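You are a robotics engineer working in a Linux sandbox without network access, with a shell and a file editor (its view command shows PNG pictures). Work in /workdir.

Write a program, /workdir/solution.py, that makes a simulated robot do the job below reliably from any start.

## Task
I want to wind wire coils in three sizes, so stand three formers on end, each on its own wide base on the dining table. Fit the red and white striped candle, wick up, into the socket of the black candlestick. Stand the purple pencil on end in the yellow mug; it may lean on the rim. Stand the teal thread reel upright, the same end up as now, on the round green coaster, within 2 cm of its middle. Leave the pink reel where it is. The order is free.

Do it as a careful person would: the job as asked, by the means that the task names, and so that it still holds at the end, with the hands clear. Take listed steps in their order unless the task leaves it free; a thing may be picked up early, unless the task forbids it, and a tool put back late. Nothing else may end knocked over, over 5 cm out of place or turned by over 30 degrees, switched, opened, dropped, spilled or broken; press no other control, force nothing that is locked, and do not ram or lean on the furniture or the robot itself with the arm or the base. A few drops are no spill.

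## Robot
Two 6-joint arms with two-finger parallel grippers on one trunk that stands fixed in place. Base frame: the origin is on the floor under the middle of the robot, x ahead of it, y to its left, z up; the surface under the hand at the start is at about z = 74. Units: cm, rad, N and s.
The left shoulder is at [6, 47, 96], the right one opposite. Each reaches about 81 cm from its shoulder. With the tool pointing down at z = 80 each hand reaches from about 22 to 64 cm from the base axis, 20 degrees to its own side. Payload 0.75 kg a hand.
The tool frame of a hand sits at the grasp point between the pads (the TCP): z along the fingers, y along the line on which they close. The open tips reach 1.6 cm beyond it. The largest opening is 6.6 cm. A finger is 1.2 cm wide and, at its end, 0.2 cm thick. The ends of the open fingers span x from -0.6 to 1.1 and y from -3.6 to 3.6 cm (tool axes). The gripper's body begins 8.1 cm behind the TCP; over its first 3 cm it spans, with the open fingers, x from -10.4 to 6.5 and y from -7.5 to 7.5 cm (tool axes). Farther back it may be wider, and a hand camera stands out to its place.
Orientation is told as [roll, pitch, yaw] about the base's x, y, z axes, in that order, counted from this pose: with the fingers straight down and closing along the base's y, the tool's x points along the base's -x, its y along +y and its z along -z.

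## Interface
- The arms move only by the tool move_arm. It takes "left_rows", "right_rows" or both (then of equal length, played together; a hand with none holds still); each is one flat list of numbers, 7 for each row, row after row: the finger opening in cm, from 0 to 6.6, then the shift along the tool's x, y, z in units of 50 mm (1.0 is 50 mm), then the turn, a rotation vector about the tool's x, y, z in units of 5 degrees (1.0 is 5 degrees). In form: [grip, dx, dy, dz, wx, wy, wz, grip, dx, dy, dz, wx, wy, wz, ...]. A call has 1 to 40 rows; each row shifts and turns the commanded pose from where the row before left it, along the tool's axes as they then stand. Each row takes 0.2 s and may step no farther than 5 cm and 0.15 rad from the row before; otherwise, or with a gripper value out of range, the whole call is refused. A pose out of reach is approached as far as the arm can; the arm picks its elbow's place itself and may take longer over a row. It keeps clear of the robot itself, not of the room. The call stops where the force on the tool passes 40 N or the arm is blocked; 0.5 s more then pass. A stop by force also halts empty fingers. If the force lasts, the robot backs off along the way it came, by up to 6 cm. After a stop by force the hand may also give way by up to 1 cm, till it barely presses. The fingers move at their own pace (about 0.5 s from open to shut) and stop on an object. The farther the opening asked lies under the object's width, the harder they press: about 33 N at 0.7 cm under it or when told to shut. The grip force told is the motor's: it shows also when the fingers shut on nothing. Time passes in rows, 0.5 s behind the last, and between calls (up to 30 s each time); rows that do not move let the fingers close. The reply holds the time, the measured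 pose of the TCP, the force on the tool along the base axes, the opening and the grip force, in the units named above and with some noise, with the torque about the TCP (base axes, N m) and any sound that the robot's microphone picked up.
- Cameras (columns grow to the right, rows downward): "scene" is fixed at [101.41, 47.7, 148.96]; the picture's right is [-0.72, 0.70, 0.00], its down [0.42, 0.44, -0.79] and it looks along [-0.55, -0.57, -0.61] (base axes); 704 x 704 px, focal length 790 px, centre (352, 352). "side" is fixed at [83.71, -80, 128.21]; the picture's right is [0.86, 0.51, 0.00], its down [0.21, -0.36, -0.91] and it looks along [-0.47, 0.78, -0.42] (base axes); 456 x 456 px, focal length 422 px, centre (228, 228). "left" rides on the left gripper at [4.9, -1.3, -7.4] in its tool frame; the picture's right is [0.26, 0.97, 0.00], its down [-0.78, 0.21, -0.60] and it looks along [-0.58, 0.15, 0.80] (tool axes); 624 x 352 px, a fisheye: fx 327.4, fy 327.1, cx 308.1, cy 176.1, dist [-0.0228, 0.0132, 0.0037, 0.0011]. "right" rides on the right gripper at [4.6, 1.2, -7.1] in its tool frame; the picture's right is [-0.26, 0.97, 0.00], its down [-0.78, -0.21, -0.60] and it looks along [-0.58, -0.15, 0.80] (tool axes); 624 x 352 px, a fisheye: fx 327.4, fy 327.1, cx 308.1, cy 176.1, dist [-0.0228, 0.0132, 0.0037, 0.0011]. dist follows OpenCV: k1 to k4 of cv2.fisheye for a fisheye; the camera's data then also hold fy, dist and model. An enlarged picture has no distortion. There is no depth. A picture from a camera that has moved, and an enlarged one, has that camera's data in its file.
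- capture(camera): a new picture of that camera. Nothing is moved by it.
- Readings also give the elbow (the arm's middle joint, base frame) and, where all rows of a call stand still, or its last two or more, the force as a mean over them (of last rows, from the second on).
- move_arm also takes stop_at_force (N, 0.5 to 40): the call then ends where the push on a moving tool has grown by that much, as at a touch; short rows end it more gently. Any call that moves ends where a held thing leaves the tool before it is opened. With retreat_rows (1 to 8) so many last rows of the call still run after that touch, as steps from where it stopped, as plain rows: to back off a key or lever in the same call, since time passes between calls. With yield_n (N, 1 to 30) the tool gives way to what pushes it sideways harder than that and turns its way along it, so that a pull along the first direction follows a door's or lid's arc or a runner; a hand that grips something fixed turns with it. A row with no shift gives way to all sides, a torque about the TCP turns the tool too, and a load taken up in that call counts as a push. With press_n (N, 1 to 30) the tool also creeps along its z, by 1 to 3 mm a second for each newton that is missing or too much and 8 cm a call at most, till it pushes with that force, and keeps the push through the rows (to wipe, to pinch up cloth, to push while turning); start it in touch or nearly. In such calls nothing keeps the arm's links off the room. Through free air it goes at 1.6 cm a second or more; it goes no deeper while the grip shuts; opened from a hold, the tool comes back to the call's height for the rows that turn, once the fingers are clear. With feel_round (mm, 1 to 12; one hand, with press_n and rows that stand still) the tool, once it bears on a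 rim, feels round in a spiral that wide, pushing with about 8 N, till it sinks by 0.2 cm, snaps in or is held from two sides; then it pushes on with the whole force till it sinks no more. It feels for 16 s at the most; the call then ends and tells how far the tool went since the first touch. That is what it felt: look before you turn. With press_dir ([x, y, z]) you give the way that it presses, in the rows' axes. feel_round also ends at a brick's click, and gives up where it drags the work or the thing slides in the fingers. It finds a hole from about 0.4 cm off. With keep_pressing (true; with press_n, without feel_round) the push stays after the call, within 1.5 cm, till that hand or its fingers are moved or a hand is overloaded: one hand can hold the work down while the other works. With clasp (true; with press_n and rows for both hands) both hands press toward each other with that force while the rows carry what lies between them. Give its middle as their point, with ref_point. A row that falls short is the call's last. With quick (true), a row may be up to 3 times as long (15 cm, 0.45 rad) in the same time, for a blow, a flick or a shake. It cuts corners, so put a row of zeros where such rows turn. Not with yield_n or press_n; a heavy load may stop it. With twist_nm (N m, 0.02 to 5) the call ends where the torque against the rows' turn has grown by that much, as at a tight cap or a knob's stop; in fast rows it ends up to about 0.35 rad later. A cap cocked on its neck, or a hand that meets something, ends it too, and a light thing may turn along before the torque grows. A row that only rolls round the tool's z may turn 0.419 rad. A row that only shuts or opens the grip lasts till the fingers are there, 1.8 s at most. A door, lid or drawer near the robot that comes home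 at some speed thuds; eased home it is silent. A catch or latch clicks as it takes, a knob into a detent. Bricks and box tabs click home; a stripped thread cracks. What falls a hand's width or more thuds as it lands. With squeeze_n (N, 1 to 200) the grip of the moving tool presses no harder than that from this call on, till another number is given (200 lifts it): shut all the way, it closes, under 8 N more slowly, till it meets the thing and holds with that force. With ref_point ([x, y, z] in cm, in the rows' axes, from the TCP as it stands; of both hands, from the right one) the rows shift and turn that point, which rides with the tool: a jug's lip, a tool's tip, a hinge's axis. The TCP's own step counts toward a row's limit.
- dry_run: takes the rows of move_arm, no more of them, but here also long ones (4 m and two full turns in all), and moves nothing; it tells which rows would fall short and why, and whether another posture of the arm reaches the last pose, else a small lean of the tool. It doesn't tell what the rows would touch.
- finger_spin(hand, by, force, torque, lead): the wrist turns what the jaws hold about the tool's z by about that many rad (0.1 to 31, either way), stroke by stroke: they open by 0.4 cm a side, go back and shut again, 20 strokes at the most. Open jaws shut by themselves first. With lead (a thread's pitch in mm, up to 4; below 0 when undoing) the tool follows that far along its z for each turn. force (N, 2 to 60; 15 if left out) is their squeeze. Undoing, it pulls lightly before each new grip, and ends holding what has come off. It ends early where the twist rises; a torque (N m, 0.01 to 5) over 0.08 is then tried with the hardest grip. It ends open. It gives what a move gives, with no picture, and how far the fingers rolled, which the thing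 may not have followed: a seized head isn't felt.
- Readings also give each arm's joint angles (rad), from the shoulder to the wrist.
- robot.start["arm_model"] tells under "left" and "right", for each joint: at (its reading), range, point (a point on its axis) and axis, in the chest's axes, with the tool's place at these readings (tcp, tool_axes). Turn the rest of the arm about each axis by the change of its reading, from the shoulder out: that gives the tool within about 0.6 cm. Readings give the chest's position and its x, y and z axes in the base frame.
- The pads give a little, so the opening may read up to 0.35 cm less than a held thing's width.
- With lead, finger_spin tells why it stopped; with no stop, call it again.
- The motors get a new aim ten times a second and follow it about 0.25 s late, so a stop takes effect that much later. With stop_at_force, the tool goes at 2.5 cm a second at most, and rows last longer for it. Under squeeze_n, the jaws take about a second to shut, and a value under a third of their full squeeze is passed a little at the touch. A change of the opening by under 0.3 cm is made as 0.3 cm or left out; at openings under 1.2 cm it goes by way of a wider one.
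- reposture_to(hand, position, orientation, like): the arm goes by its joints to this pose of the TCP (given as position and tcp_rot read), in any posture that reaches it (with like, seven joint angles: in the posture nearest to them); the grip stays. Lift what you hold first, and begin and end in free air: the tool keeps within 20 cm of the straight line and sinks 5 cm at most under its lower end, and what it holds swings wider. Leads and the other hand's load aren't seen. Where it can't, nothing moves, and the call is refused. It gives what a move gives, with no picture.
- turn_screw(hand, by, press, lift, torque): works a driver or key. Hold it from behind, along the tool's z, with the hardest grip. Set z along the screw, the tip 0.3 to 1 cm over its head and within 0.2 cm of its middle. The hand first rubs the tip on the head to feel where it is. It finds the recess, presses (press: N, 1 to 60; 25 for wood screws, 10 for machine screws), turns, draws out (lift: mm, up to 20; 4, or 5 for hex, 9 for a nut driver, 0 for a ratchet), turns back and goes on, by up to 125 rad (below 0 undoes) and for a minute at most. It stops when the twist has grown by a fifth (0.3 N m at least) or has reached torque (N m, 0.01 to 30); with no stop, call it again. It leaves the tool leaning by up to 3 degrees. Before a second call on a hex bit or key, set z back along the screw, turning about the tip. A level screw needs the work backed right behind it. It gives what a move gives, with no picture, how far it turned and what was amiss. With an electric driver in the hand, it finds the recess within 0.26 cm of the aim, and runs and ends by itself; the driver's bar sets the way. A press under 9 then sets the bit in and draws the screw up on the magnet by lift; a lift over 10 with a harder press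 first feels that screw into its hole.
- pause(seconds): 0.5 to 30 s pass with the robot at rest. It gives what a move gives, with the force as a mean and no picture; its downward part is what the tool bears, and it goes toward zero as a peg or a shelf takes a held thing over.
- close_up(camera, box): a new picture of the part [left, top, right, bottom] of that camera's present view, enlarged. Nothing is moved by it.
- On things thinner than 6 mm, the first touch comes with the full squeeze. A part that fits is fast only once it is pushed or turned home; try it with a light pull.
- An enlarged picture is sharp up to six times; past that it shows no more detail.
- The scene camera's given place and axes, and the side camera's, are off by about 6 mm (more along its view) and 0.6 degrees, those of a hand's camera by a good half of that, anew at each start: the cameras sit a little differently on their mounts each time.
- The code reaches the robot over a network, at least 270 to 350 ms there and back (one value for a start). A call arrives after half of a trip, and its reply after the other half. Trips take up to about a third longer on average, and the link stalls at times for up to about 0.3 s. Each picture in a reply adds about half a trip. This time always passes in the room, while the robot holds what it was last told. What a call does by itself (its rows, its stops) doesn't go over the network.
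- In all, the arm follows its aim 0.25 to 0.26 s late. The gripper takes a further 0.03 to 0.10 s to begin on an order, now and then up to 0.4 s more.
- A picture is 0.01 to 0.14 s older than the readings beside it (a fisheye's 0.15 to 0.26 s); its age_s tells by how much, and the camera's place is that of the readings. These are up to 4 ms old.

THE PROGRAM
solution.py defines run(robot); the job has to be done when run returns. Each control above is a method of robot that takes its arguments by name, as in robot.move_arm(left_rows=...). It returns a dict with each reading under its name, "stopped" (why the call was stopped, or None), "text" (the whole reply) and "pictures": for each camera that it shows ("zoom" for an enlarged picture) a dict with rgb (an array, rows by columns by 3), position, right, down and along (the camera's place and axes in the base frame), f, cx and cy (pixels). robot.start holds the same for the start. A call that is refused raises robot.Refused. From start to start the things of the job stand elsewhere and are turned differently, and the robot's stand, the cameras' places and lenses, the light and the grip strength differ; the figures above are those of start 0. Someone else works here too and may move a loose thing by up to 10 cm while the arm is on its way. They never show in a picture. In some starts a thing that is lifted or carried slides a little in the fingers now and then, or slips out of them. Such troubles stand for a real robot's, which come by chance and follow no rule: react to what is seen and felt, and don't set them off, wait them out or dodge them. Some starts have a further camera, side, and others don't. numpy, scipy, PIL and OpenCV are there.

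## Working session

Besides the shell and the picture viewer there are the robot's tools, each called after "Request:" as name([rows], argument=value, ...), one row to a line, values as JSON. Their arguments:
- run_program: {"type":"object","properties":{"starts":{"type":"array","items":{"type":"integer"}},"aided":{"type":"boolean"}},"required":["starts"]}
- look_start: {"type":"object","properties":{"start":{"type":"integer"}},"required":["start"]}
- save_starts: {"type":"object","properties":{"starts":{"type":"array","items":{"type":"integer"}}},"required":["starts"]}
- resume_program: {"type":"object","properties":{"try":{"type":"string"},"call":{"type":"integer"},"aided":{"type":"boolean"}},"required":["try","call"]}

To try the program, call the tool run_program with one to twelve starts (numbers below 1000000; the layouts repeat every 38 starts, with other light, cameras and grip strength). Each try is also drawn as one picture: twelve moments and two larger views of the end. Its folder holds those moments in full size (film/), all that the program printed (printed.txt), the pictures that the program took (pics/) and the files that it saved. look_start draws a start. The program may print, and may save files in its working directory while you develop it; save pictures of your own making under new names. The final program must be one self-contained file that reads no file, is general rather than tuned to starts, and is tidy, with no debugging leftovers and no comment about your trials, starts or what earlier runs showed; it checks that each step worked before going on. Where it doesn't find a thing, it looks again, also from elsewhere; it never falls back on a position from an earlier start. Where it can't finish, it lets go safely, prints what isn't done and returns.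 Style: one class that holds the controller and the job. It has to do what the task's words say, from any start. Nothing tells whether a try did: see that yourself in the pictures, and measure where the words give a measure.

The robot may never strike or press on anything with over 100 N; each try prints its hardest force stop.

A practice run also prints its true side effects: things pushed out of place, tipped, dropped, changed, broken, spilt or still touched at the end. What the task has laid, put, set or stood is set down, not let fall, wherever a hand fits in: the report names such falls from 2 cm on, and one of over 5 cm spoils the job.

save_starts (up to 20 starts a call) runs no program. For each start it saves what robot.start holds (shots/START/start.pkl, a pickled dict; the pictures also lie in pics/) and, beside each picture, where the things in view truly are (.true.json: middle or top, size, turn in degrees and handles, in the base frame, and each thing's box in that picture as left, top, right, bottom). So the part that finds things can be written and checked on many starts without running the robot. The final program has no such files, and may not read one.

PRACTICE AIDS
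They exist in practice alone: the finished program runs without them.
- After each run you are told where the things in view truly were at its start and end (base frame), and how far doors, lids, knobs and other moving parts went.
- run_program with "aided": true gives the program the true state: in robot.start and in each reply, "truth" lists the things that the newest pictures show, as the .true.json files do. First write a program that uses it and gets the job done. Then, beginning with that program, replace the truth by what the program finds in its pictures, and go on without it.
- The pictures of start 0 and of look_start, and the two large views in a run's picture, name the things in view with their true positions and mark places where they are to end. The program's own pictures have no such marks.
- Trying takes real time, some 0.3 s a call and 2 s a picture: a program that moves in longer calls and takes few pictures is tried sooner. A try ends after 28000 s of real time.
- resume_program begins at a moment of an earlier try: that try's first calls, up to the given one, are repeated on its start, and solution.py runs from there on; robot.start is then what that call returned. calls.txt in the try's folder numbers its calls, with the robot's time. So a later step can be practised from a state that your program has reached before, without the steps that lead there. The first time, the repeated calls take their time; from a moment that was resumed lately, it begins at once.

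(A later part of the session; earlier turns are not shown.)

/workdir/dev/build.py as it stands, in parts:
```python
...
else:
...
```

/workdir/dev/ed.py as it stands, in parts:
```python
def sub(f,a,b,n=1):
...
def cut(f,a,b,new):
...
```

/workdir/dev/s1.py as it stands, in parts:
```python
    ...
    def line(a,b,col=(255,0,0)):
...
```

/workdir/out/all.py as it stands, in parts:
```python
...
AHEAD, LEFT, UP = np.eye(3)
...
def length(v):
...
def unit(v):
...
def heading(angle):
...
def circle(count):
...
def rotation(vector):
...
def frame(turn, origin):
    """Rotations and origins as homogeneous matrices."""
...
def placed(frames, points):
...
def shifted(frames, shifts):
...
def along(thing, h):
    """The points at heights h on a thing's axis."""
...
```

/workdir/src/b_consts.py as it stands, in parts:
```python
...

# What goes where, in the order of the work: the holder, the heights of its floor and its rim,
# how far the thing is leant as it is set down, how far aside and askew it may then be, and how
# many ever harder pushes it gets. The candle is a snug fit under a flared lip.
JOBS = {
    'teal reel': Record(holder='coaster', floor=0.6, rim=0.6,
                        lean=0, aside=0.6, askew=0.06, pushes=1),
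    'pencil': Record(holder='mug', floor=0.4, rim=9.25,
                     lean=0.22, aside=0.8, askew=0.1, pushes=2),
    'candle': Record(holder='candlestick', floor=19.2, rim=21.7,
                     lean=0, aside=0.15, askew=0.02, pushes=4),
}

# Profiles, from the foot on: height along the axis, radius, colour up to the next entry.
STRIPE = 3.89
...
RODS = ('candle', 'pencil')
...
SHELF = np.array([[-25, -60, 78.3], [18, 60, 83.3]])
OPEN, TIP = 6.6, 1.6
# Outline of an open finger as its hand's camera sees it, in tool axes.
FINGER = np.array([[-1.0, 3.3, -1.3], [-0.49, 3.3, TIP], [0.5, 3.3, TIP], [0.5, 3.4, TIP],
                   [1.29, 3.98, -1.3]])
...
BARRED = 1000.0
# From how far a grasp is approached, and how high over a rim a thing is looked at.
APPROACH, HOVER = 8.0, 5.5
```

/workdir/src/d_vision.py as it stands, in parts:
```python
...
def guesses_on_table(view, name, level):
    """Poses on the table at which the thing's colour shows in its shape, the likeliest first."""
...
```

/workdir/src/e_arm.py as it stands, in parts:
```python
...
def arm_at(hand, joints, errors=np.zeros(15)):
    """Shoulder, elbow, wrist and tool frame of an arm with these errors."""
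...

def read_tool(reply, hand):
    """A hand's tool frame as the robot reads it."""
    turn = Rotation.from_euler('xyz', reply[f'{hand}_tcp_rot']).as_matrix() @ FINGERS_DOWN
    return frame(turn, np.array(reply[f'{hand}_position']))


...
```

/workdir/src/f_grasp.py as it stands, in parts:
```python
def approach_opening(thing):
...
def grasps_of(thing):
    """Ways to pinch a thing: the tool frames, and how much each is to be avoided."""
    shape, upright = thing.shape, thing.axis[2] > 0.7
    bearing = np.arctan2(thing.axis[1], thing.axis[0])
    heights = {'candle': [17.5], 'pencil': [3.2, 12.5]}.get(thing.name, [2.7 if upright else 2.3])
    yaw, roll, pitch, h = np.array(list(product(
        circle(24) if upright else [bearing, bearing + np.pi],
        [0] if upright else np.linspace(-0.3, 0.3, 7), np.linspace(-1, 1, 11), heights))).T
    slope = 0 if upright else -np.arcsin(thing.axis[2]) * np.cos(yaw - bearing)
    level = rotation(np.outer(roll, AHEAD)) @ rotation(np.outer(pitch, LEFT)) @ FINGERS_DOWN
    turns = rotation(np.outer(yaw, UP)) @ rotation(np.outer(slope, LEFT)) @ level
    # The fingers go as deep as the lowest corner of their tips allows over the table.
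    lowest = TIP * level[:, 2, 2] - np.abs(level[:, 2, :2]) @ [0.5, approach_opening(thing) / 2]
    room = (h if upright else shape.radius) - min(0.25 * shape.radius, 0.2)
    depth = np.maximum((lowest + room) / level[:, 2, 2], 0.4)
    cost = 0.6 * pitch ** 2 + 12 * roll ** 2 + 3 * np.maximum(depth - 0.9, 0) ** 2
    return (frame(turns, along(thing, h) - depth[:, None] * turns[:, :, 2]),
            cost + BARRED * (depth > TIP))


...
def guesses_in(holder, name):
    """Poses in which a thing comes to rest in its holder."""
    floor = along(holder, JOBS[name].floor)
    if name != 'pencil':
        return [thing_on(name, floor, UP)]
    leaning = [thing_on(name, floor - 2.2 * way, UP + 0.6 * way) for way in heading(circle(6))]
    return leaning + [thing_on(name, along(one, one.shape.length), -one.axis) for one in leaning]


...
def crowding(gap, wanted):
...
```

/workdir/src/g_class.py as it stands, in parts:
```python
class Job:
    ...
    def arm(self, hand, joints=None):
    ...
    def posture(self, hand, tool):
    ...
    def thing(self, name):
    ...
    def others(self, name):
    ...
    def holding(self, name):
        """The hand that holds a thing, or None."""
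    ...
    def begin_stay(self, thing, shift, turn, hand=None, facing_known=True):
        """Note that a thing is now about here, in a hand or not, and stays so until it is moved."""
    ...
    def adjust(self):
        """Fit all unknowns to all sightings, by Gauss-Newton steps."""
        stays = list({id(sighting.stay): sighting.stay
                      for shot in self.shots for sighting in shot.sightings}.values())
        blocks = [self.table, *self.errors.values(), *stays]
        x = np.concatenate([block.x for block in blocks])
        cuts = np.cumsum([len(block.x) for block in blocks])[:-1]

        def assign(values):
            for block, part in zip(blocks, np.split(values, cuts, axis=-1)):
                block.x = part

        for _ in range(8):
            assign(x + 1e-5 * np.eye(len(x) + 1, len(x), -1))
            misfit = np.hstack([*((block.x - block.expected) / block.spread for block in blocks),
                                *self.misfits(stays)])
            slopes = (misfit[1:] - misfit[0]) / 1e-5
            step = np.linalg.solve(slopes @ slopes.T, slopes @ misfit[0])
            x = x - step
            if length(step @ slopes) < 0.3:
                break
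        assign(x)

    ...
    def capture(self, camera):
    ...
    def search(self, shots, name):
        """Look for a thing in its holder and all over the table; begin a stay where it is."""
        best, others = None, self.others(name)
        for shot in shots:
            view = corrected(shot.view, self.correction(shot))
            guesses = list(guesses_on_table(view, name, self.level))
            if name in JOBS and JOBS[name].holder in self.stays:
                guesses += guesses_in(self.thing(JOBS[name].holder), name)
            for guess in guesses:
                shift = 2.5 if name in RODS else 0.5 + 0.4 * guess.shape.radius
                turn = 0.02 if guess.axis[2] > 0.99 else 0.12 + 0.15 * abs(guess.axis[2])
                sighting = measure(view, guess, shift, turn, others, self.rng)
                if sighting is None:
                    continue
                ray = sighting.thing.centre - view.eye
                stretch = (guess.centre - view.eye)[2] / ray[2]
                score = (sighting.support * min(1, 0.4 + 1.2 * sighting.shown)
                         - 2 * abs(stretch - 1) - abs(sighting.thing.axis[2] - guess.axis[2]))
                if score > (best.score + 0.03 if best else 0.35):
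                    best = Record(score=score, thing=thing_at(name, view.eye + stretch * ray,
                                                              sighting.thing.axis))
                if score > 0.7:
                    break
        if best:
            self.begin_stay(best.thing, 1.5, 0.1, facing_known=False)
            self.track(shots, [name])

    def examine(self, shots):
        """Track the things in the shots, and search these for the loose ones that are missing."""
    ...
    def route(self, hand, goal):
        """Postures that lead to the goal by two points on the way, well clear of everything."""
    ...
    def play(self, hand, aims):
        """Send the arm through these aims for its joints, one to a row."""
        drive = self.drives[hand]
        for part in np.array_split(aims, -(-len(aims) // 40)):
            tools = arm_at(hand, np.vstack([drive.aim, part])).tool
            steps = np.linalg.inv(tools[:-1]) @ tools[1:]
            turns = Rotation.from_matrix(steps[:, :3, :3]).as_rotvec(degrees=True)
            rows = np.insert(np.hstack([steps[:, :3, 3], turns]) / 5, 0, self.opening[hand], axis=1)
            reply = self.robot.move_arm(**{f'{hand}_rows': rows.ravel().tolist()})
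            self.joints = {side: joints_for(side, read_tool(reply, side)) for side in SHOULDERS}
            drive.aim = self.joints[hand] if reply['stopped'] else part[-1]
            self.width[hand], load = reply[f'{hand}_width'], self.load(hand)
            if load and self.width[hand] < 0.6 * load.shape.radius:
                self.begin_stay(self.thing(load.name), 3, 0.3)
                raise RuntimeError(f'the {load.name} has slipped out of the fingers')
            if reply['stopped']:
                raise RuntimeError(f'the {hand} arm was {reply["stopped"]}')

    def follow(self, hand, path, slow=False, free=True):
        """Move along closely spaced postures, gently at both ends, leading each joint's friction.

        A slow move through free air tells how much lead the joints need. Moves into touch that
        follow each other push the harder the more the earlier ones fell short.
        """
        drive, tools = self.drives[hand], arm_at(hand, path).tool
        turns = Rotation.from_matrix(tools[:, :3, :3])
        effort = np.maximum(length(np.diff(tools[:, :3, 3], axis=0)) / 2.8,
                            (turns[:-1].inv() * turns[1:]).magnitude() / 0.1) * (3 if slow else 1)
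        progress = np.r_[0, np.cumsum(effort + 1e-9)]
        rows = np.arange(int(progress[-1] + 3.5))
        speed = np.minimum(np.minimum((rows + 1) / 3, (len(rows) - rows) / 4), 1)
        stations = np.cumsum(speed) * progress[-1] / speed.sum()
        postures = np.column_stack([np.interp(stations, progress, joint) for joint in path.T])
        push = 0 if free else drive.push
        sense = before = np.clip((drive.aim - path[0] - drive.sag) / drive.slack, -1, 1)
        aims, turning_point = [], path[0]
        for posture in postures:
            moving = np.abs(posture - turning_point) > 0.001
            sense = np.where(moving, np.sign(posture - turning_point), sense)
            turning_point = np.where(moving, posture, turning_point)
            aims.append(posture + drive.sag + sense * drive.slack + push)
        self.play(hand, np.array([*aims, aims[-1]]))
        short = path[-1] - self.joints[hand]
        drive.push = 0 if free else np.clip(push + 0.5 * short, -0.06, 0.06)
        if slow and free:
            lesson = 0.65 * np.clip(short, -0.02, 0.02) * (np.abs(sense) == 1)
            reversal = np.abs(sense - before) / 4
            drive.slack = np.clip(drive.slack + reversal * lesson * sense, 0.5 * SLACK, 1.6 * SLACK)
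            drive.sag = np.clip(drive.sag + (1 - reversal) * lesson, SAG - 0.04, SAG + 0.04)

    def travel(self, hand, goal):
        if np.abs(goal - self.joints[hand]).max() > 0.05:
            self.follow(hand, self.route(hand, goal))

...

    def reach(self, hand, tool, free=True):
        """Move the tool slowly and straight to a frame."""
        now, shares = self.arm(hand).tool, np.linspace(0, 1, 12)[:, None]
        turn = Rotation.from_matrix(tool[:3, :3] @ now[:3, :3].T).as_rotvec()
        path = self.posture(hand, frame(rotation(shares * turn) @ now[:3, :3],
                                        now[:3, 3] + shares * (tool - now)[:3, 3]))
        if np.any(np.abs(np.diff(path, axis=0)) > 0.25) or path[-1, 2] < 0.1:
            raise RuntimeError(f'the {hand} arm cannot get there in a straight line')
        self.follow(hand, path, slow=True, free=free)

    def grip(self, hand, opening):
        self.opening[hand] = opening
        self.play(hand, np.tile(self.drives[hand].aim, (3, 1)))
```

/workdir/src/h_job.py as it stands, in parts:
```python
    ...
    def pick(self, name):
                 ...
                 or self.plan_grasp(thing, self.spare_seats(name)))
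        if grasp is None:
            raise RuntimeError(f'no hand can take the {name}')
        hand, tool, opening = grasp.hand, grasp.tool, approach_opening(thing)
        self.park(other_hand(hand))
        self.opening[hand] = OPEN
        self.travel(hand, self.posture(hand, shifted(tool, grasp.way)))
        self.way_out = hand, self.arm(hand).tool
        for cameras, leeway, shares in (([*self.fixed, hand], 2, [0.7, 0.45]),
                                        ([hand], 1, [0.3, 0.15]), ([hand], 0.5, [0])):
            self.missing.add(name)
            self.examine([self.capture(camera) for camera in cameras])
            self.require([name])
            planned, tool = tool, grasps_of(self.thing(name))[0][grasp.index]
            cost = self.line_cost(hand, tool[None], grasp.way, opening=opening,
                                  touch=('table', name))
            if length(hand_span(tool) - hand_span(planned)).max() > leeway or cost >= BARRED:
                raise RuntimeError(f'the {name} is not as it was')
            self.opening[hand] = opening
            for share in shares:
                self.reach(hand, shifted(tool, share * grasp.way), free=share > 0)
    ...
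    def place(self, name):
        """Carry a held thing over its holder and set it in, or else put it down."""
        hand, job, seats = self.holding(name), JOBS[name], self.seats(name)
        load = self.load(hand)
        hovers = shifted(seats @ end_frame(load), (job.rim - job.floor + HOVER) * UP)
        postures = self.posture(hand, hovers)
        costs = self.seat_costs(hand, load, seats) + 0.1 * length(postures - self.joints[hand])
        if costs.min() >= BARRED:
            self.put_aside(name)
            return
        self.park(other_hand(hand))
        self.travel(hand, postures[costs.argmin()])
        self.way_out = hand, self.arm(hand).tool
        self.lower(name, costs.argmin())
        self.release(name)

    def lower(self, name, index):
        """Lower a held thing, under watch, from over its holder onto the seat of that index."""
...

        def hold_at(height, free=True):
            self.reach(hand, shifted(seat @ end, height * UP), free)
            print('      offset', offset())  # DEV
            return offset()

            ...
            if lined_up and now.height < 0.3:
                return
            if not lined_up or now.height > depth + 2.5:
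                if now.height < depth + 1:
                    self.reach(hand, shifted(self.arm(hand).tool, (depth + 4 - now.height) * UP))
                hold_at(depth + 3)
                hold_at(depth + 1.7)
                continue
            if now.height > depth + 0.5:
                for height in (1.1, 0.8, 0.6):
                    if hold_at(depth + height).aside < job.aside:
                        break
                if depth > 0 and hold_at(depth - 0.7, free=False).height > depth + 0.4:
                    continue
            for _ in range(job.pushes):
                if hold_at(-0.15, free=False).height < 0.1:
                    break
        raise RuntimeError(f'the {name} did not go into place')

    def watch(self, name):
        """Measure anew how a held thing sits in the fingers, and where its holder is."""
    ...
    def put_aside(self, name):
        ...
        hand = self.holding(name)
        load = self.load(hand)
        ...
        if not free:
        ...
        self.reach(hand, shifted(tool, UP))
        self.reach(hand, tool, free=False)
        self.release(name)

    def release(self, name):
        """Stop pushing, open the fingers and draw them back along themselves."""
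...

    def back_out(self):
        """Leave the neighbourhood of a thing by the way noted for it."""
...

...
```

View /workdir/out/a.png

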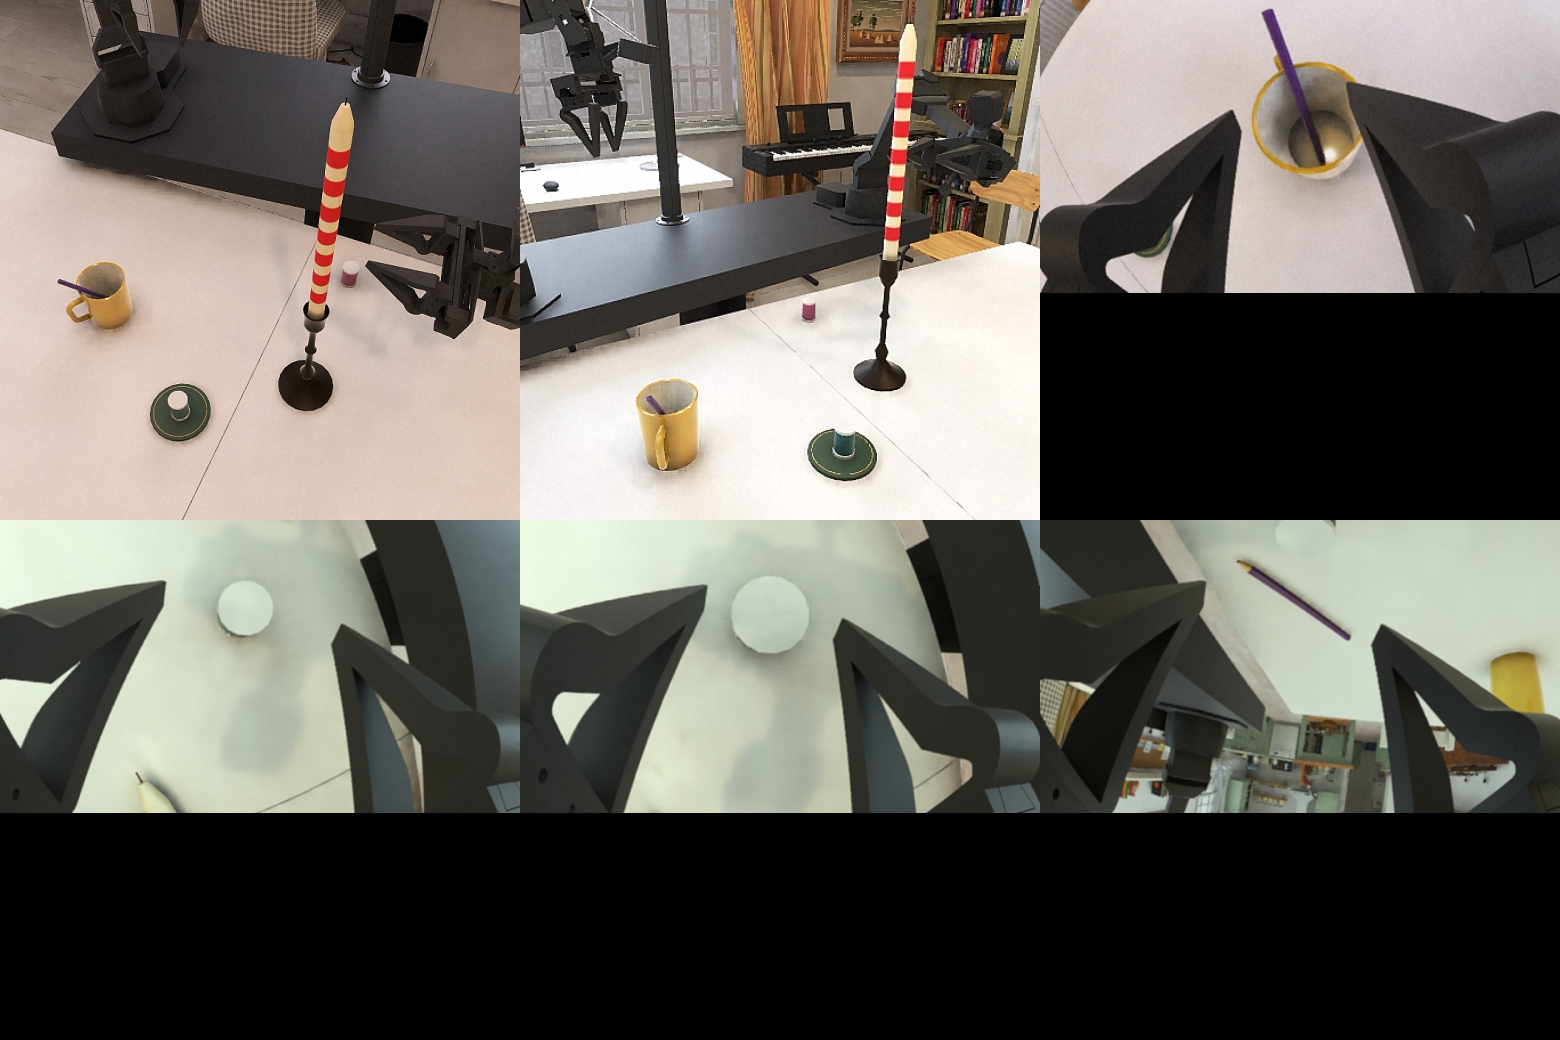

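```bash
cd /workdir/dev; export OMP_NUM_THREADS=1; python3 - <<'E'
from ed import *
# constants
cut('src/b_consts.py',"# What goes where","# Profiles, from",'''# What goes where, in the order of the work: the holder, the heights of its floor and its rim,
# how far the thing is leant as it is set down, how far aside and askew it may then be, how wide
# it is weaved to find its way in, and how many ever harder pushes it gets once it is in.
JOBS = {
    'teal reel': Record(holder='coaster', floor=0.6, rim=0.6,
                        lean=0, aside=0.6, askew=0.06, weave=0, pushes=1),
    'pencil': Record(holder='mug', floor=0.4, rim=9.25,
                     lean=0.22, aside=0.8, askew=0.1, weave=0, pushes=2),
    'candle': Record(holder='candlestick', floor=19.2, rim=21.7,
                     lean=0, aside=0.15, askew=0.02, weave=0.25, pushes=3),
}

''')
sub('src/b_consts.py',"OPEN, TIP = 6.6, 1.6\n","OPEN, TIP = 6.6, 1.6\nHAND_EYE = np.array([4.8, 0, -7.3])\n")
sub('src/b_consts.py',"# From how far a grasp","# Speeds, as shares of what the tool may do in one row.\nBRISK, SLOW, GROPING = 0.6, 0.2, 0.03\n# From how far a grasp")
# arm
sub('src/e_arm.py',"def read_tool(reply, hand):",'''def row_shares(hand, postures):
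    """The steps between postures, as shares of what the tool may do in one row."""
    tools = arm_at(hand, postures).tool
    turns = Rotation.from_matrix(tools[:, :3, :3])
    return np.maximum(length(np.diff(tools[:, :3, 3], axis=0)) / 5,
                      (turns[:-1].inv() * turns[1:]).magnitude() / 0.15)


def read_tool(reply, hand):''')
# grasps
sub('src/f_grasp.py','''    cost = 0.6 * pitch ** 2 + 12 * roll ** 2 + 3 * np.maximum(depth - 0.9, 0) ** 2
    return (frame(turns, along(thing, h) - depth[:, None] * turns[:, :, 2]),
            cost + BARRED * (depth > TIP))
''','''    tools = frame(turns, along(thing, h) - depth[:, None] * turns[:, :, 2])
    flank_in_view = length(np.cross(unit(placed(tools, HAND_EYE) - thing.centre), thing.axis))
    return tools, (0.6 * pitch ** 2 + 12 * roll ** 2 + 3 * np.maximum(depth - 0.9, 0) ** 2
                   + 0.5 * crowding(flank_in_view, 0.4) + BARRED * (depth > TIP))
''')
sub('src/f_grasp.py',"floor - 2.2 * way, UP + 0.6 * way) for way in heading(circle(6))]","floor - 2.5 * way, UP + 0.62 * way) for way in heading(circle(12))]")
# search
sub('src/g_class.py','''            guesses = list(guesses_on_table(view, name, self.level))
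            if name in JOBS and JOBS[name].holder in self.stays:
                guesses += guesses_in(self.thing(JOBS[name].holder), name)
            for guess in guesses:
                shift = 2.5 if name in RODS else 0.5 + 0.4 * guess.shape.radius
                turn = 0.02 if guess.axis[2] > 0.99 else 0.12 + 0.15 * abs(guess.axis[2])
''','''            for guess in [*seated, *guesses_on_table(view, name, self.level)]:
                lying = name in RODS and guess.axis[2] == 0
                shift = 2.5 if lying else 0.5 + 0.4 * guess.shape.radius
                turn = 0.02 if guess.axis[2] == 1 else 0.12
''')
sub('src/g_class.py','''        best, others = None, self.others(name)
''','''        best, others = None, self.others(name)
        seated = guesses_in(self.thing(JOBS[name].holder), name) if name in self.taken_from else []
''')
sub('src/g_class.py','''                score = (sighting.support * min(1, 0.4 + 1.2 * sighting.shown)
''','''                hidden = 0 if any(guess is one for one in seated) else max(0.5 - sighting.shown, 0)
                score = (sighting.support * (1 - 1.5 * hidden)
''')
# moving
sub('src/g_class.py','''        """Send the arm through these aims for its joints, one to a row."""
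        drive = self.drives[hand]
''','''        """Send the arm through these aims for its joints, one to a row where a row can do it."""
        drive = self.drives[hand]
        corners = np.vstack([drive.aim, aims])
        aims = np.vstack([np.linspace(last, aim, int(share / 0.9) + 2)[1:]
                          for last, aim, share in zip(corners, aims, row_shares(hand, corners))])
''')
sub('src/g_class.py',"def follow(self, hand, path, slow=False, free=True):","def follow(self, hand, path, speed, free=True):")
cut('src/g_class.py',"        drive, tools = self.drives[hand], arm_at(hand, path).tool","        rows = np.arange(int(progress",'''        drive = self.drives[hand]
        progress = np.r_[0, np.cumsum(row_shares(hand, path) / speed + 1e-9)]
''')
sub('src/g_class.py','''        speed = np.minimum(np.minimum((rows + 1) / 3, (len(rows) - rows) / 4), 1)
        stations = np.cumsum(speed) * progress[-1] / speed.sum()
''','''        ramp = np.minimum(np.minimum((rows + 1) / 3, (len(rows) - rows) / 4), 1)
        stations = np.cumsum(ramp) * progress[-1] / ramp.sum()
''')
sub('src/g_class.py',"if slow and free:","if speed == SLOW and free:")
sub('src/g_class.py',"self.follow(hand, self.route(hand, goal))","self.follow(hand, self.route(hand, goal), BRISK)")
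cut('src/g_class.py',"    def reach(self, hand, tool, free=True):","    def grip(",'''    def reach(self, hand, tool, free=True, weave=0):
        """Move the tool slowly and straight to a frame, or weaving across that line."""
        now, shares = self.arm(hand).tool, np.linspace(0, 1, 60)[:, None]
        turn = Rotation.from_matrix(tool[:3, :3] @ now[:3, :3].T).as_rotvec()
        aside = weave * np.sin(10 * np.pi * shares) * heading(3 * np.pi * shares[:, 0])
        path = self.posture(hand, frame(rotation(shares * turn) @ now[:3, :3],
                                        now[:3, 3] + shares * (tool - now)[:3, 3] + aside))
        if np.any(np.abs(np.diff(path, axis=0)) > 0.06) or path[-1, 2] < 0.1:
            raise RuntimeError(f'the {hand} arm cannot get there in a straight line')
        self.follow(hand, path, GROPING if weave else SLOW, free)

''')
# job
sub('src/h_job.py','''        for cameras, leeway, shares in (([*self.fixed, hand], 2, [0.7, 0.45]),
                                        ([hand], 1, [0.3, 0.15]), ([hand], 0.5, [0])):
            self.missing.add(name)
            self.examine([self.capture(camera) for camera in cameras])
''','''        for leeway, shares in ((2, [0.7, 0.45]), (1, [0.3, 0.15]), (0.5, [0])):
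            self.missing.add(name)
            self.examine([self.capture(camera) for camera in (*self.fixed, hand)])
''')
sub('src/h_job.py','''        def hold_at(height, free=True):
            self.reach(hand, shifted(seat @ end, height * UP), free)
''','''        def hold_at(height, weave=0):
            self.reach(hand, shifted(seat @ end, height * UP), height > depth, weave)
''')
sub('src/h_job.py',"        for _ in range(8):\n            self.watch(name)","        for dip in np.linspace(1.1, 2.5, 10):\n            self.watch(name)")
cut('src/h_job.py',"            if now.height > depth + 0.5:","        raise RuntimeError(f'the {name} did not go",'''            if now.height > depth - 0.3:
                for height in (0.8, 0.6, 0.45):
                    if hold_at(depth + height).aside < job.aside:
                        break
                if job.weave:
                    hold_at(depth - 0.8, job.weave)
                if depth > 0 and hold_at(depth - dip).height > depth - 0.5:
                    continue
            for _ in range(job.pushes):
                if hold_at(-0.15).height < 0.1:
                    break
''')
sub('src/h_job.py','''        self.lower(name, costs.argmin())
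        self.release(name)
''','''        self.lower(name, costs.argmin())
        self.release(max(guesses_in(self.thing(job.holder), name),
                         key=lambda rest: rest.axis @ self.thing(name).axis))
''')
sub('src/h_job.py','''        self.reach(hand, tool, free=False)
        self.release(name)
''','''        self.reach(hand, tool, free=False)
        self.release(self.thing(name))
''')
cut('src/h_job.py',"    def release(self, name):","    def back_out(self):",'''    def release(self, thing):
        """Stop pushing, let a thing come to rest as given, and draw the fingers back."""
        hand = self.holding(thing.name)
        tool = self.arm(hand).tool
        self.reach(hand, tool)
        self.begin_stay(thing, 1, 0.25 if thing.name == 'pencil' else 0.06)
        self.way_out = hand, shifted(tool, -6 * tool[:3, 2] + UP)
        self.grip(hand, approach_opening(thing) + 2 * abs(thing.axis[2]) * (thing.name in RODS))
        self.back_out()

''')
E
sed -n '/def lower/,/def watch/p' ../src/h_job.py; python3 build.py dev; (python3 u1.py "range(0,40,2)" | tail -8) & python3 p1.py "range(38)" | tail -42 | cut -c1-200; wait
```

```text
    def lower(self, name, index):
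        """Lower a held thing, under watch, from over its holder onto the seat of that index."""
        hand, job = self.holding(name), JOBS[name]
        depth = job.rim - job.floor

        def offset():
            gap = self.arm(hand).tool @ np.linalg.inv(end) - seat
            return Record(aside=length(gap[:2, 3]), height=gap[2, 3], askew=length(gap[:3, 2]))

        def hold_at(height, weave=0):
            self.reach(hand, shifted(seat @ end, height * UP), height > depth, weave)
            print('      offset', offset())  # DEV
            return offset()

        for dip in np.linspace(1.1, 2.5, 10):
            self.watch(name)
            seat, end = self.seats(name)[index], end_frame(self.load(hand))
            now = offset()
            if now.aside > 5 or now.askew > 0.4:
                raise RuntimeError(f'the {name} or the {job.holder} has shifted')
            lined_up = now.aside < job.aside + 0.5 and now.askew < job.askew + 0.08
            if lined_up and now.height < 0.3:
                return
            if not lined_up or now.height > depth + 2.5:
                if now.height < depth + 1:
                    self.reach(hand, shifted(self.arm(hand).tool, (depth + 4 - now.height) * UP))
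                hold_at(depth + 3)
                hold_at(depth + 1.7)
                continue
            if now.height > depth - 0.3:
                for height in (0.8, 0.6, 0.45):
                    if hold_at(depth + height).aside < job.aside:
                        break
                if job.weave:
                    hold_at(depth - 0.8, job.weave)
                if depth > 0 and hold_at(depth - dip).height > depth - 0.5:
                    continue
            for _ in range(job.pushes):
                if hold_at(-0.15).height < 0.1:
                    break
        raise RuntimeError(f'the {name} did not go into place')

    def watch(self, name):
built dev 1531
 0 | r c0.3/0.0 tilt 34 roll  0 down 56 q[ 0.7 -0.1  0.6  0.1] 0.3s | r c1.1/0.4 tilt  0 roll  0 down 13 q[ 0.9 -1.6  1.2 -1.1] 0.2s | l c0.3/0.2 tilt 11 roll  0 down-11 q[ 0.8 -1.9  1.2  1.9] 0.1s
 1 | r c0.4/0.0 tilt 34 roll  0 down 56 q[ 0.7 -0.   0.6  0. ] 0.5s | r c1.1/0.4 tilt  0 roll  0 down 13 q[1.4 1.2 1.6 0.8] 0.3s | l c0.3/0.2 tilt 11 roll  0 down-11 q[ 0.8  1.9  1.3 -1.9] 0.1s
 2 | l c1.1/0.6 tilt 46 roll  0 down 44 q[ 0.7  0.8  0.6 -1.2] 0.6s | r c0.9/0.4 tilt  0 roll  0 down 13 q[1.1 1.5 1.3 1. ] 0.1s | l c0.3/0.2 tilt 11 roll  0 down-11 q[ 0.9 -1.8  1.4  1.8] 0.1s
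 3 | r c0.3/0.0 tilt 34 roll  0 down 56 q[ 0.8  0.2  0.5 -0.4] 0.5s | r c1.0/0.1 tilt 11 roll  0 down 24 q[1.2 1.  1.6 0.9] 0.2s | l c0.3/0.2 tilt 11 roll  0 down-11 q[ 0.8  1.9  1.3 -1.9] 0.1s
 4 | l c0.3/0.0 tilt 34 roll  0 down 56 q[ 0.8  0.2  0.6 -0.3] 0.5s | r c1.0/0.4 tilt  0 roll  0 down 13 q[ 1.  -1.4  1.4 -1. ] 0.3s | l c0.3/0.2 tilt 11 roll  0 down-11 q[ 1.3 -1.7  1.7  2. ] 0.1s
 5 | l c0.1/0.0 tilt 23 roll  0 down 67 q[ 0.8  0.   0.7 -0. ] 0.3s | r c1.1/0.1 tilt 11 roll  0 down 24 q[0.8 1.4 0.7 1.4] 0.3s | l c0.3/0.2 tilt 11 roll  0 down-11 q[ 0.9 -1.7  1.8  1.8] 0.1s
 6 | r c0.3/0.0 tilt 34 roll  0 down 56 q[ 0.7 -0.4  0.6  0.6] 0.5s | r c2.1/0.3 tilt 11 roll 11 down 13 q[ 0.8 -1.5  1.2 -1.1] 0.2s | l c0.3/0.2 tilt 11 roll  0 down-11 q[ 0.9  1.8  1.6 -1.8] 0.2s
 7 | l c0.0/0.0 tilt 11 roll  0 down 79 q[ 0.8  0.   1.  -0. ] 0.2s | r c0.9/0.4 tilt  0 roll  0 down 13 q[ 1.  -1.5  1.3 -1. ] 0.1s | l c0.3/0.2 tilt 11 roll  0 down-11 q[ 1.   1.7  1.8 -1.8] 0.1s
 8 | r c0.5/0.2 tilt 23 roll  0 down 67 q[ 0.5 -0.1  0.9  0.3] 0.3s | r c0.9/0.4 tilt  0 roll  0 down 13 q[1.  1.5 1.3 1. ] 0.3s | l c0.3/0.2 tilt 11 roll  0 down-11 q[ 0.9  1.8  1.4 -1.9] 0.2s
 9 | l c0.6/0.3 tilt 34 roll  0 down 56 q[ 0.7  0.5  0.8 -1. ] 0.7s | r c1.0/0.4 tilt  0 roll  0 down 13 q[ 0.9 -1.6  1.1 -1.1] 0.4s | l c0.3/0.1 tilt 11 roll  0 down-11 q[1.5 1.8 1.6 1. ] 0.2s
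10 | r c0.1/0.0 tilt 23 roll  0 down 67 q[ 0.7 -0.2  0.9  0.6] 0.4s | r c1.0/0.4 tilt  0 roll  0 down 13 q[ 1.2 -1.4  1.5 -0.9] 0.6s | l c0.3/0.2 tilt 11 roll  0 down-11 q[ 0.8  1.7  1.7 -1.7] 0.2s
11 | r c0.0/0.0 tilt  0 roll  0 down 90 q[ 1.2  0.   1.  -0.1] 0.2s | r c2.1/0.2 tilt 23 roll  0 down 36 q[ 1.6  0.8  1.4 -2.4] 0.3s | r c0.2/0.2 tilt 11 roll  0 down-11 q[1.4 1.9 1.3 1. ] 0.1s
12 | r c3.0/2.5 tilt 46 roll  0 down 44 q[ 0.5 -0.9  1.   1.6] 0.8s | r c1.0/0.4 tilt  0 roll  0 down 13 q[ 1.  -1.4  1.4 -1. ] 0.2s | l c0.3/0.2 tilt 11 roll  0 down-11 q[ 0.9 -1.8  1.6  1.8] 0.1s
13 | r c0.6/0.1 tilt 46 roll  0 down 44 q[ 0.7 -0.8  0.6  1.1] 0.6s | r c1.1/0.3 tilt 11 roll  0 down 24 q[ 0.8  1.3  1.  -1.8] 0.1s | l c0.3/0.2 tilt 11 roll  0 down-11 q[ 0.8 -1.7  1.7  1.8] 0.1s
14 | r c0.4/0.0 tilt 34 roll  0 down 56 q[ 0.7 -0.   0.6  0.1] 0.4s | r c1.4/0.3 tilt 11 roll  0 down 24 q[ 1.4  0.9  1.6 -2.4] 0.2s | l c0.3/0.2 tilt 11 roll  0 down-11 q[ 0.8 -1.8  1.4  1.8] 0.1s
15 | l c0.8/0.6 tilt 34 roll  0 down 56 q[ 0.5  0.5  0.8 -0.8] 0.5s | r c1.0/0.4 tilt  0 roll  0 down 13 q[0.9 1.8 0.7 1. ] 0.1s | l c0.3/0.2 tilt 11 roll  0 down-11 q[ 0.8 -1.8  1.4  1.8] 0.1s
16 | r c1.4/0.0 tilt 23 roll  0 down 67 q[ 0.8 -0.   0.8  0.1] 0.3s | r c0.9/0.4 tilt  0 roll  0 down 13 q[ 1.1 -1.2  1.7 -0.9] 0.2s | l c0.2/0.2 tilt 11 roll  0 down-11 q[ 0.9  1.7  1.7 -1.8] 0.1s
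17 | l c0.3/0.0 tilt 34 roll  0 down 56 q[ 0.8  0.3  0.6 -0.5] 0.4s | r c1.1/0.3 tilt 11 roll  0 down 24 q[ 0.8  1.4  0.9 -1.8] 0.2s | l c0.2/0.2 tilt 11 roll  0 down-11 q[ 1.   1.7  1.8 -1.8] 0.1s
18 | r c0.3/0.2 tilt 11 roll  0 down 79 q[ 0.5 -0.   1.1  0. ] 0.2s | r c1.6/0.3 tilt  6 roll  6 down 13 q[1.6 1.1 1.6 0.6] 0.2s | r c0.3/0.1 tilt  6 roll  6 down -0 q[ 1.3 -1.9  0.8 -1.1] 0.2s
19 | l c0.0/0.0 tilt 11 roll  0 down 79 q[ 0.7 -0.   1.   0.1] 0.2s | r c1.0/0.4 tilt  0 roll  0 down 13 q[1.1 1.4 1.5 0.9] 0.3s | l c0.3/0.2 tilt 11 roll  0 down-11 q[ 1.  -1.7  1.8  1.8] 0.1s
20 | r c0.4/0.0 tilt 34 roll  0 down 56 q[ 0.9 -0.3  0.5  0.4] 0.2s | l c0.2/0.2 tilt 11 roll  0 down-11 q[ 0.8 -1.8  1.7  1.8] 0.1s
21 | l c0.1/0.0 tilt 23 roll  0 down 67 q[ 0.9  0.   0.7 -0.1] 0.4s | r c1.0/0.4 tilt  0 roll  0 down 13 q[ 0.9 -1.7  0.8 -1.1] 0.2s | l c0.2/0.2 tilt 11 roll  0 down-11 q[ 1.  -1.7  1.8  1.8] 0.1s
22 | r c0.1/0.0 tilt 11 roll  0 down 79 q[ 0.6 -0.1  1.1  0.6] 0.3s | r c1.0/0.4 tilt  0 roll  0 down 13 q[1.  1.5 1.3 1. ] 0.3s | l c0.6/0.2 tilt 23 roll  0 down-23 q[0.8 2.5 0.8 0.7] 0.1s
23 | r c0.2/0.1 tilt 23 roll  0 down 67 q[ 0.6  0.   0.9 -0. ] 0.5s | r c0.9/0.4 tilt  0 roll  0 down 13 q[1.2 1.2 1.6 0.9] 0.3s | l c0.3/0.2 tilt 11 roll  0 down-11 q[ 0.9  1.8  1.5 -1.9] 0.2s
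24 | l c0.4/0.0 tilt 34 roll  0 down 56 q[ 0.8  0.3  0.5 -0.4] 0.8s | r c1.1/0.4 tilt  0 roll  0 down 13 q[ 1.  -1.4  1.5 -1. ] 0.4s | l c0.3/0.2 tilt 11 roll  0 down-11 q[ 1.3  1.7  1.7 -2. ] 0.2s
25 | r c0.2/0.0 tilt 23 roll  0 down 67 q[ 0.7 -0.   0.8  0.1] 0.4s | r c1.0/0.4 tilt  0 roll  0 down 13 q[1.1 1.3 1.5 0.9] 0.4s | l c0.3/0.3 tilt 11 roll  0 down-11 q[ 0.9 -2.1  0.9  2.1] 0.2s
26 | r c0.1/0.0 tilt 23 roll  0 down 67 q[ 0.8  0.   0.8 -0. ] 0.8s | r c1.1/0.3 tilt 11 roll  0 down 24 q[ 0.9 -1.1  1.5  2.1] 0.2s | l c0.3/0.2 tilt 11 roll  0 down-11 q[ 0.9 -1.7  1.7  1.8] 0.1s
27 | r c0.0/0.0 tilt  0 roll  0 down 90 q[1.1 0.  1.  0.4] 0.5s | r c0.9/0.4 tilt  0 roll  0 down 13 q[0.9 1.5 1.3 1. ] 0.2s | l c0.3/0.2 tilt 11 roll  0 down-11 q[ 1.  -1.9  1.3  1.9] 0.1s
28 | l c0.3/0.0 tilt 34 roll  0 down 56 q[ 0.8  0.3  0.6 -0.4] 0.6s | r c1.0/0.4 tilt  0 roll  0 down 13 q[1.4 1.2 1.7 0.7] 0.2s | l c0.3/0.2 tilt 11 roll  0 down-11 q[ 0.8 -1.7  1.8  1.8] 0.2s
29 | l c0.4/0.1 tilt 34 roll  0 down 56 q[ 0.6 -0.   0.7  0.1] 0.3s | r c1.0/0.4 tilt  0 roll  0 down 13 q[1.  1.5 1.3 1. ] 0.3s | l c0.3/0.1 tilt 11 roll  0 down-11 q[ 1.5 -1.9  1.4 -1. ] 0.2s
30 | l c0.4/0.0 tilt 34 roll  0 down 56 q[ 0.6  0.4  0.7 -0.7] 0.3s | r c1.5/0.1 tilt 13 roll  6 down 24 q[ 0.8 -1.4  0.7 -1.4] 0.3s | l c0.3/0.1 tilt 11 roll  0 down-11 q[1.5 1.8 1.5 1. ] 0.2s
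31 | r c0.2/0.0 tilt 23 roll  0 down 67 q[ 0.7  0.   0.8 -0.1] 0.3s | r c1.1/0.3 tilt 11 roll  0 down 24 q[ 0.7  1.4  0.8 -1.7] 0.2s | l c0.4/0.2 tilt 23 roll  0 down-23 q[ 0.8 -2.4  0.9 -0.8] 0.1s
32 | r c0.3/0.0 tilt 23 roll  0 down 67 q[ 0.6  0.   0.9 -0. ] 0.6s | r c1.1/0.4 tilt  0 roll  0 down 13 q[1.1 1.2 1.6 0.9] 0.4s | l c0.3/0.2 tilt 11 roll  0 down-11 q[ 0.9 -1.9  1.2  1.9] 0.2s
33 | r c0.3/0.0 tilt 34 roll  0 down 56 q[ 0.8  0.3  0.6 -0.5] 1.2s | r c0.9/0.4 tilt  0 roll  0 down 13 q[1.3 1.2 1.7 0.8] 0.5s | l c0.3/0.2 tilt 11 roll  0 down-11 q[ 0.8  1.8  1.6 -1.8] 0.2s
34 | r c0.1/0.0 tilt 11 roll  0 down 79 q[ 0.7 -0.2  1.1  0.9] 0.7s | r c1.1/0.1 tilt 11 roll  0 down 24 q[ 1.  -1.3  1.2 -1.1] 0.1s | l c0.3/0.2 tilt 11 roll  0 down-11 q[ 0.8  1.8  1.6 -1.8] 0.1s
35 | l c0.1/0.1 tilt 11 roll  0 down 79 q[ 0.6 -0.   1.1  0. ] 0.5s | r c1.0/0.1 tilt 11 roll  0 down 24 q[ 0.9 -1.4  0.7 -1.3] 0.3s | l c0.2/0.1 tilt 11 roll  0 down-11 q[1.6 1.8 1.5 1. ] 0.1s
36 | r c0.6/0.4 tilt 23 roll  0 down 67 q[ 0.5 -0.4  1.2  1.5] 0.3s | r c1.0/0.4 tilt  0 roll  0 down 13 q[0.9 1.3 1.6 1. ] 0.2s | l c0.3/0.2 tilt 11 roll  0 down-11 q[ 0.8 -1.9  1.2  1.9] 0.1s
37 | l c0.3/0.0 tilt 34 roll  0 down 56 q[ 0.7  0.2  0.6 -0.4] 0.5s | r c1.0/0.4 tilt  0 roll  0 down 13 q[0.9 1.6 1.1 1.1] 0.2s | l c0.3/0.2 tilt 11 roll  0 down-11 q[ 1.  -1.7  1.8  1.8] 0.1s
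24 4.2s miss   cak 0.1 mug 0.1 cor 0.1 cae 0.2[8.6] pel 0.1[0.6] tel 0.1 pil 0.1 | 0 1 1 0 1 1 1 / 1 1 1 2 1 1
26 4.2s miss   cak 0.0 mug 0.1 cor 0.1 cae 0.0[8.2] pel 0.3[0.5] tel 0.1 pil 0.0 | 0 1 1 1 1 1 0 / 1 1 1 0 2 1 0
28 4.2s miss   cak 0.0 mug 0.1 cor 0.0 cae 0.0[6.7] pel 0.0[0.8] tel 0.1 pil 0.1 | 0 1 1 0 0 1 0 / 1 1 1 0 1 1 0
30 4.4s miss   cak 0.1 mug 0.3 cor 0.1 cae 0.1[7.3] pel 0.2[0.5] tel 0.0 pil 0.2 | 1 1 1 1 0 1 1 / 1 1 6 1 1
32 4.5s miss   cak 0.1 mug 0.1 cor 0.1 cae 0.1[7.6] pel 0.1[0.9] tel 0.1 | 0 1 1 0 2 0 1 / 1 1 1 0 1 1 0
34 4.2s miss   cak 0.1 mug 0.1 cor 0.0 cae 0.0[6.0] pel 0.1[0.3] tel 0.0 pil 0.0 | 1 0 1 1 0 1 1 / 1 2 1 0 1 1 0
36 4.0s miss   cak 0.0 mug 0.1 cor 0.1 cae 0.0[8.4] pel 0.1[0.8] tel 0.1 pil 0.1 | 1 0 1 0 0 1 1 / 1 1 1 0 1 0 2
38 4.1s miss   cak 0.0 mug 0.1 cor 0.1 cae 0.0[7.4] pel 0.1[1.0] tel 0.1 pil 0.1 | 1 1 1 0 1 1 1 / 1 1 1 0 1 1 1
```

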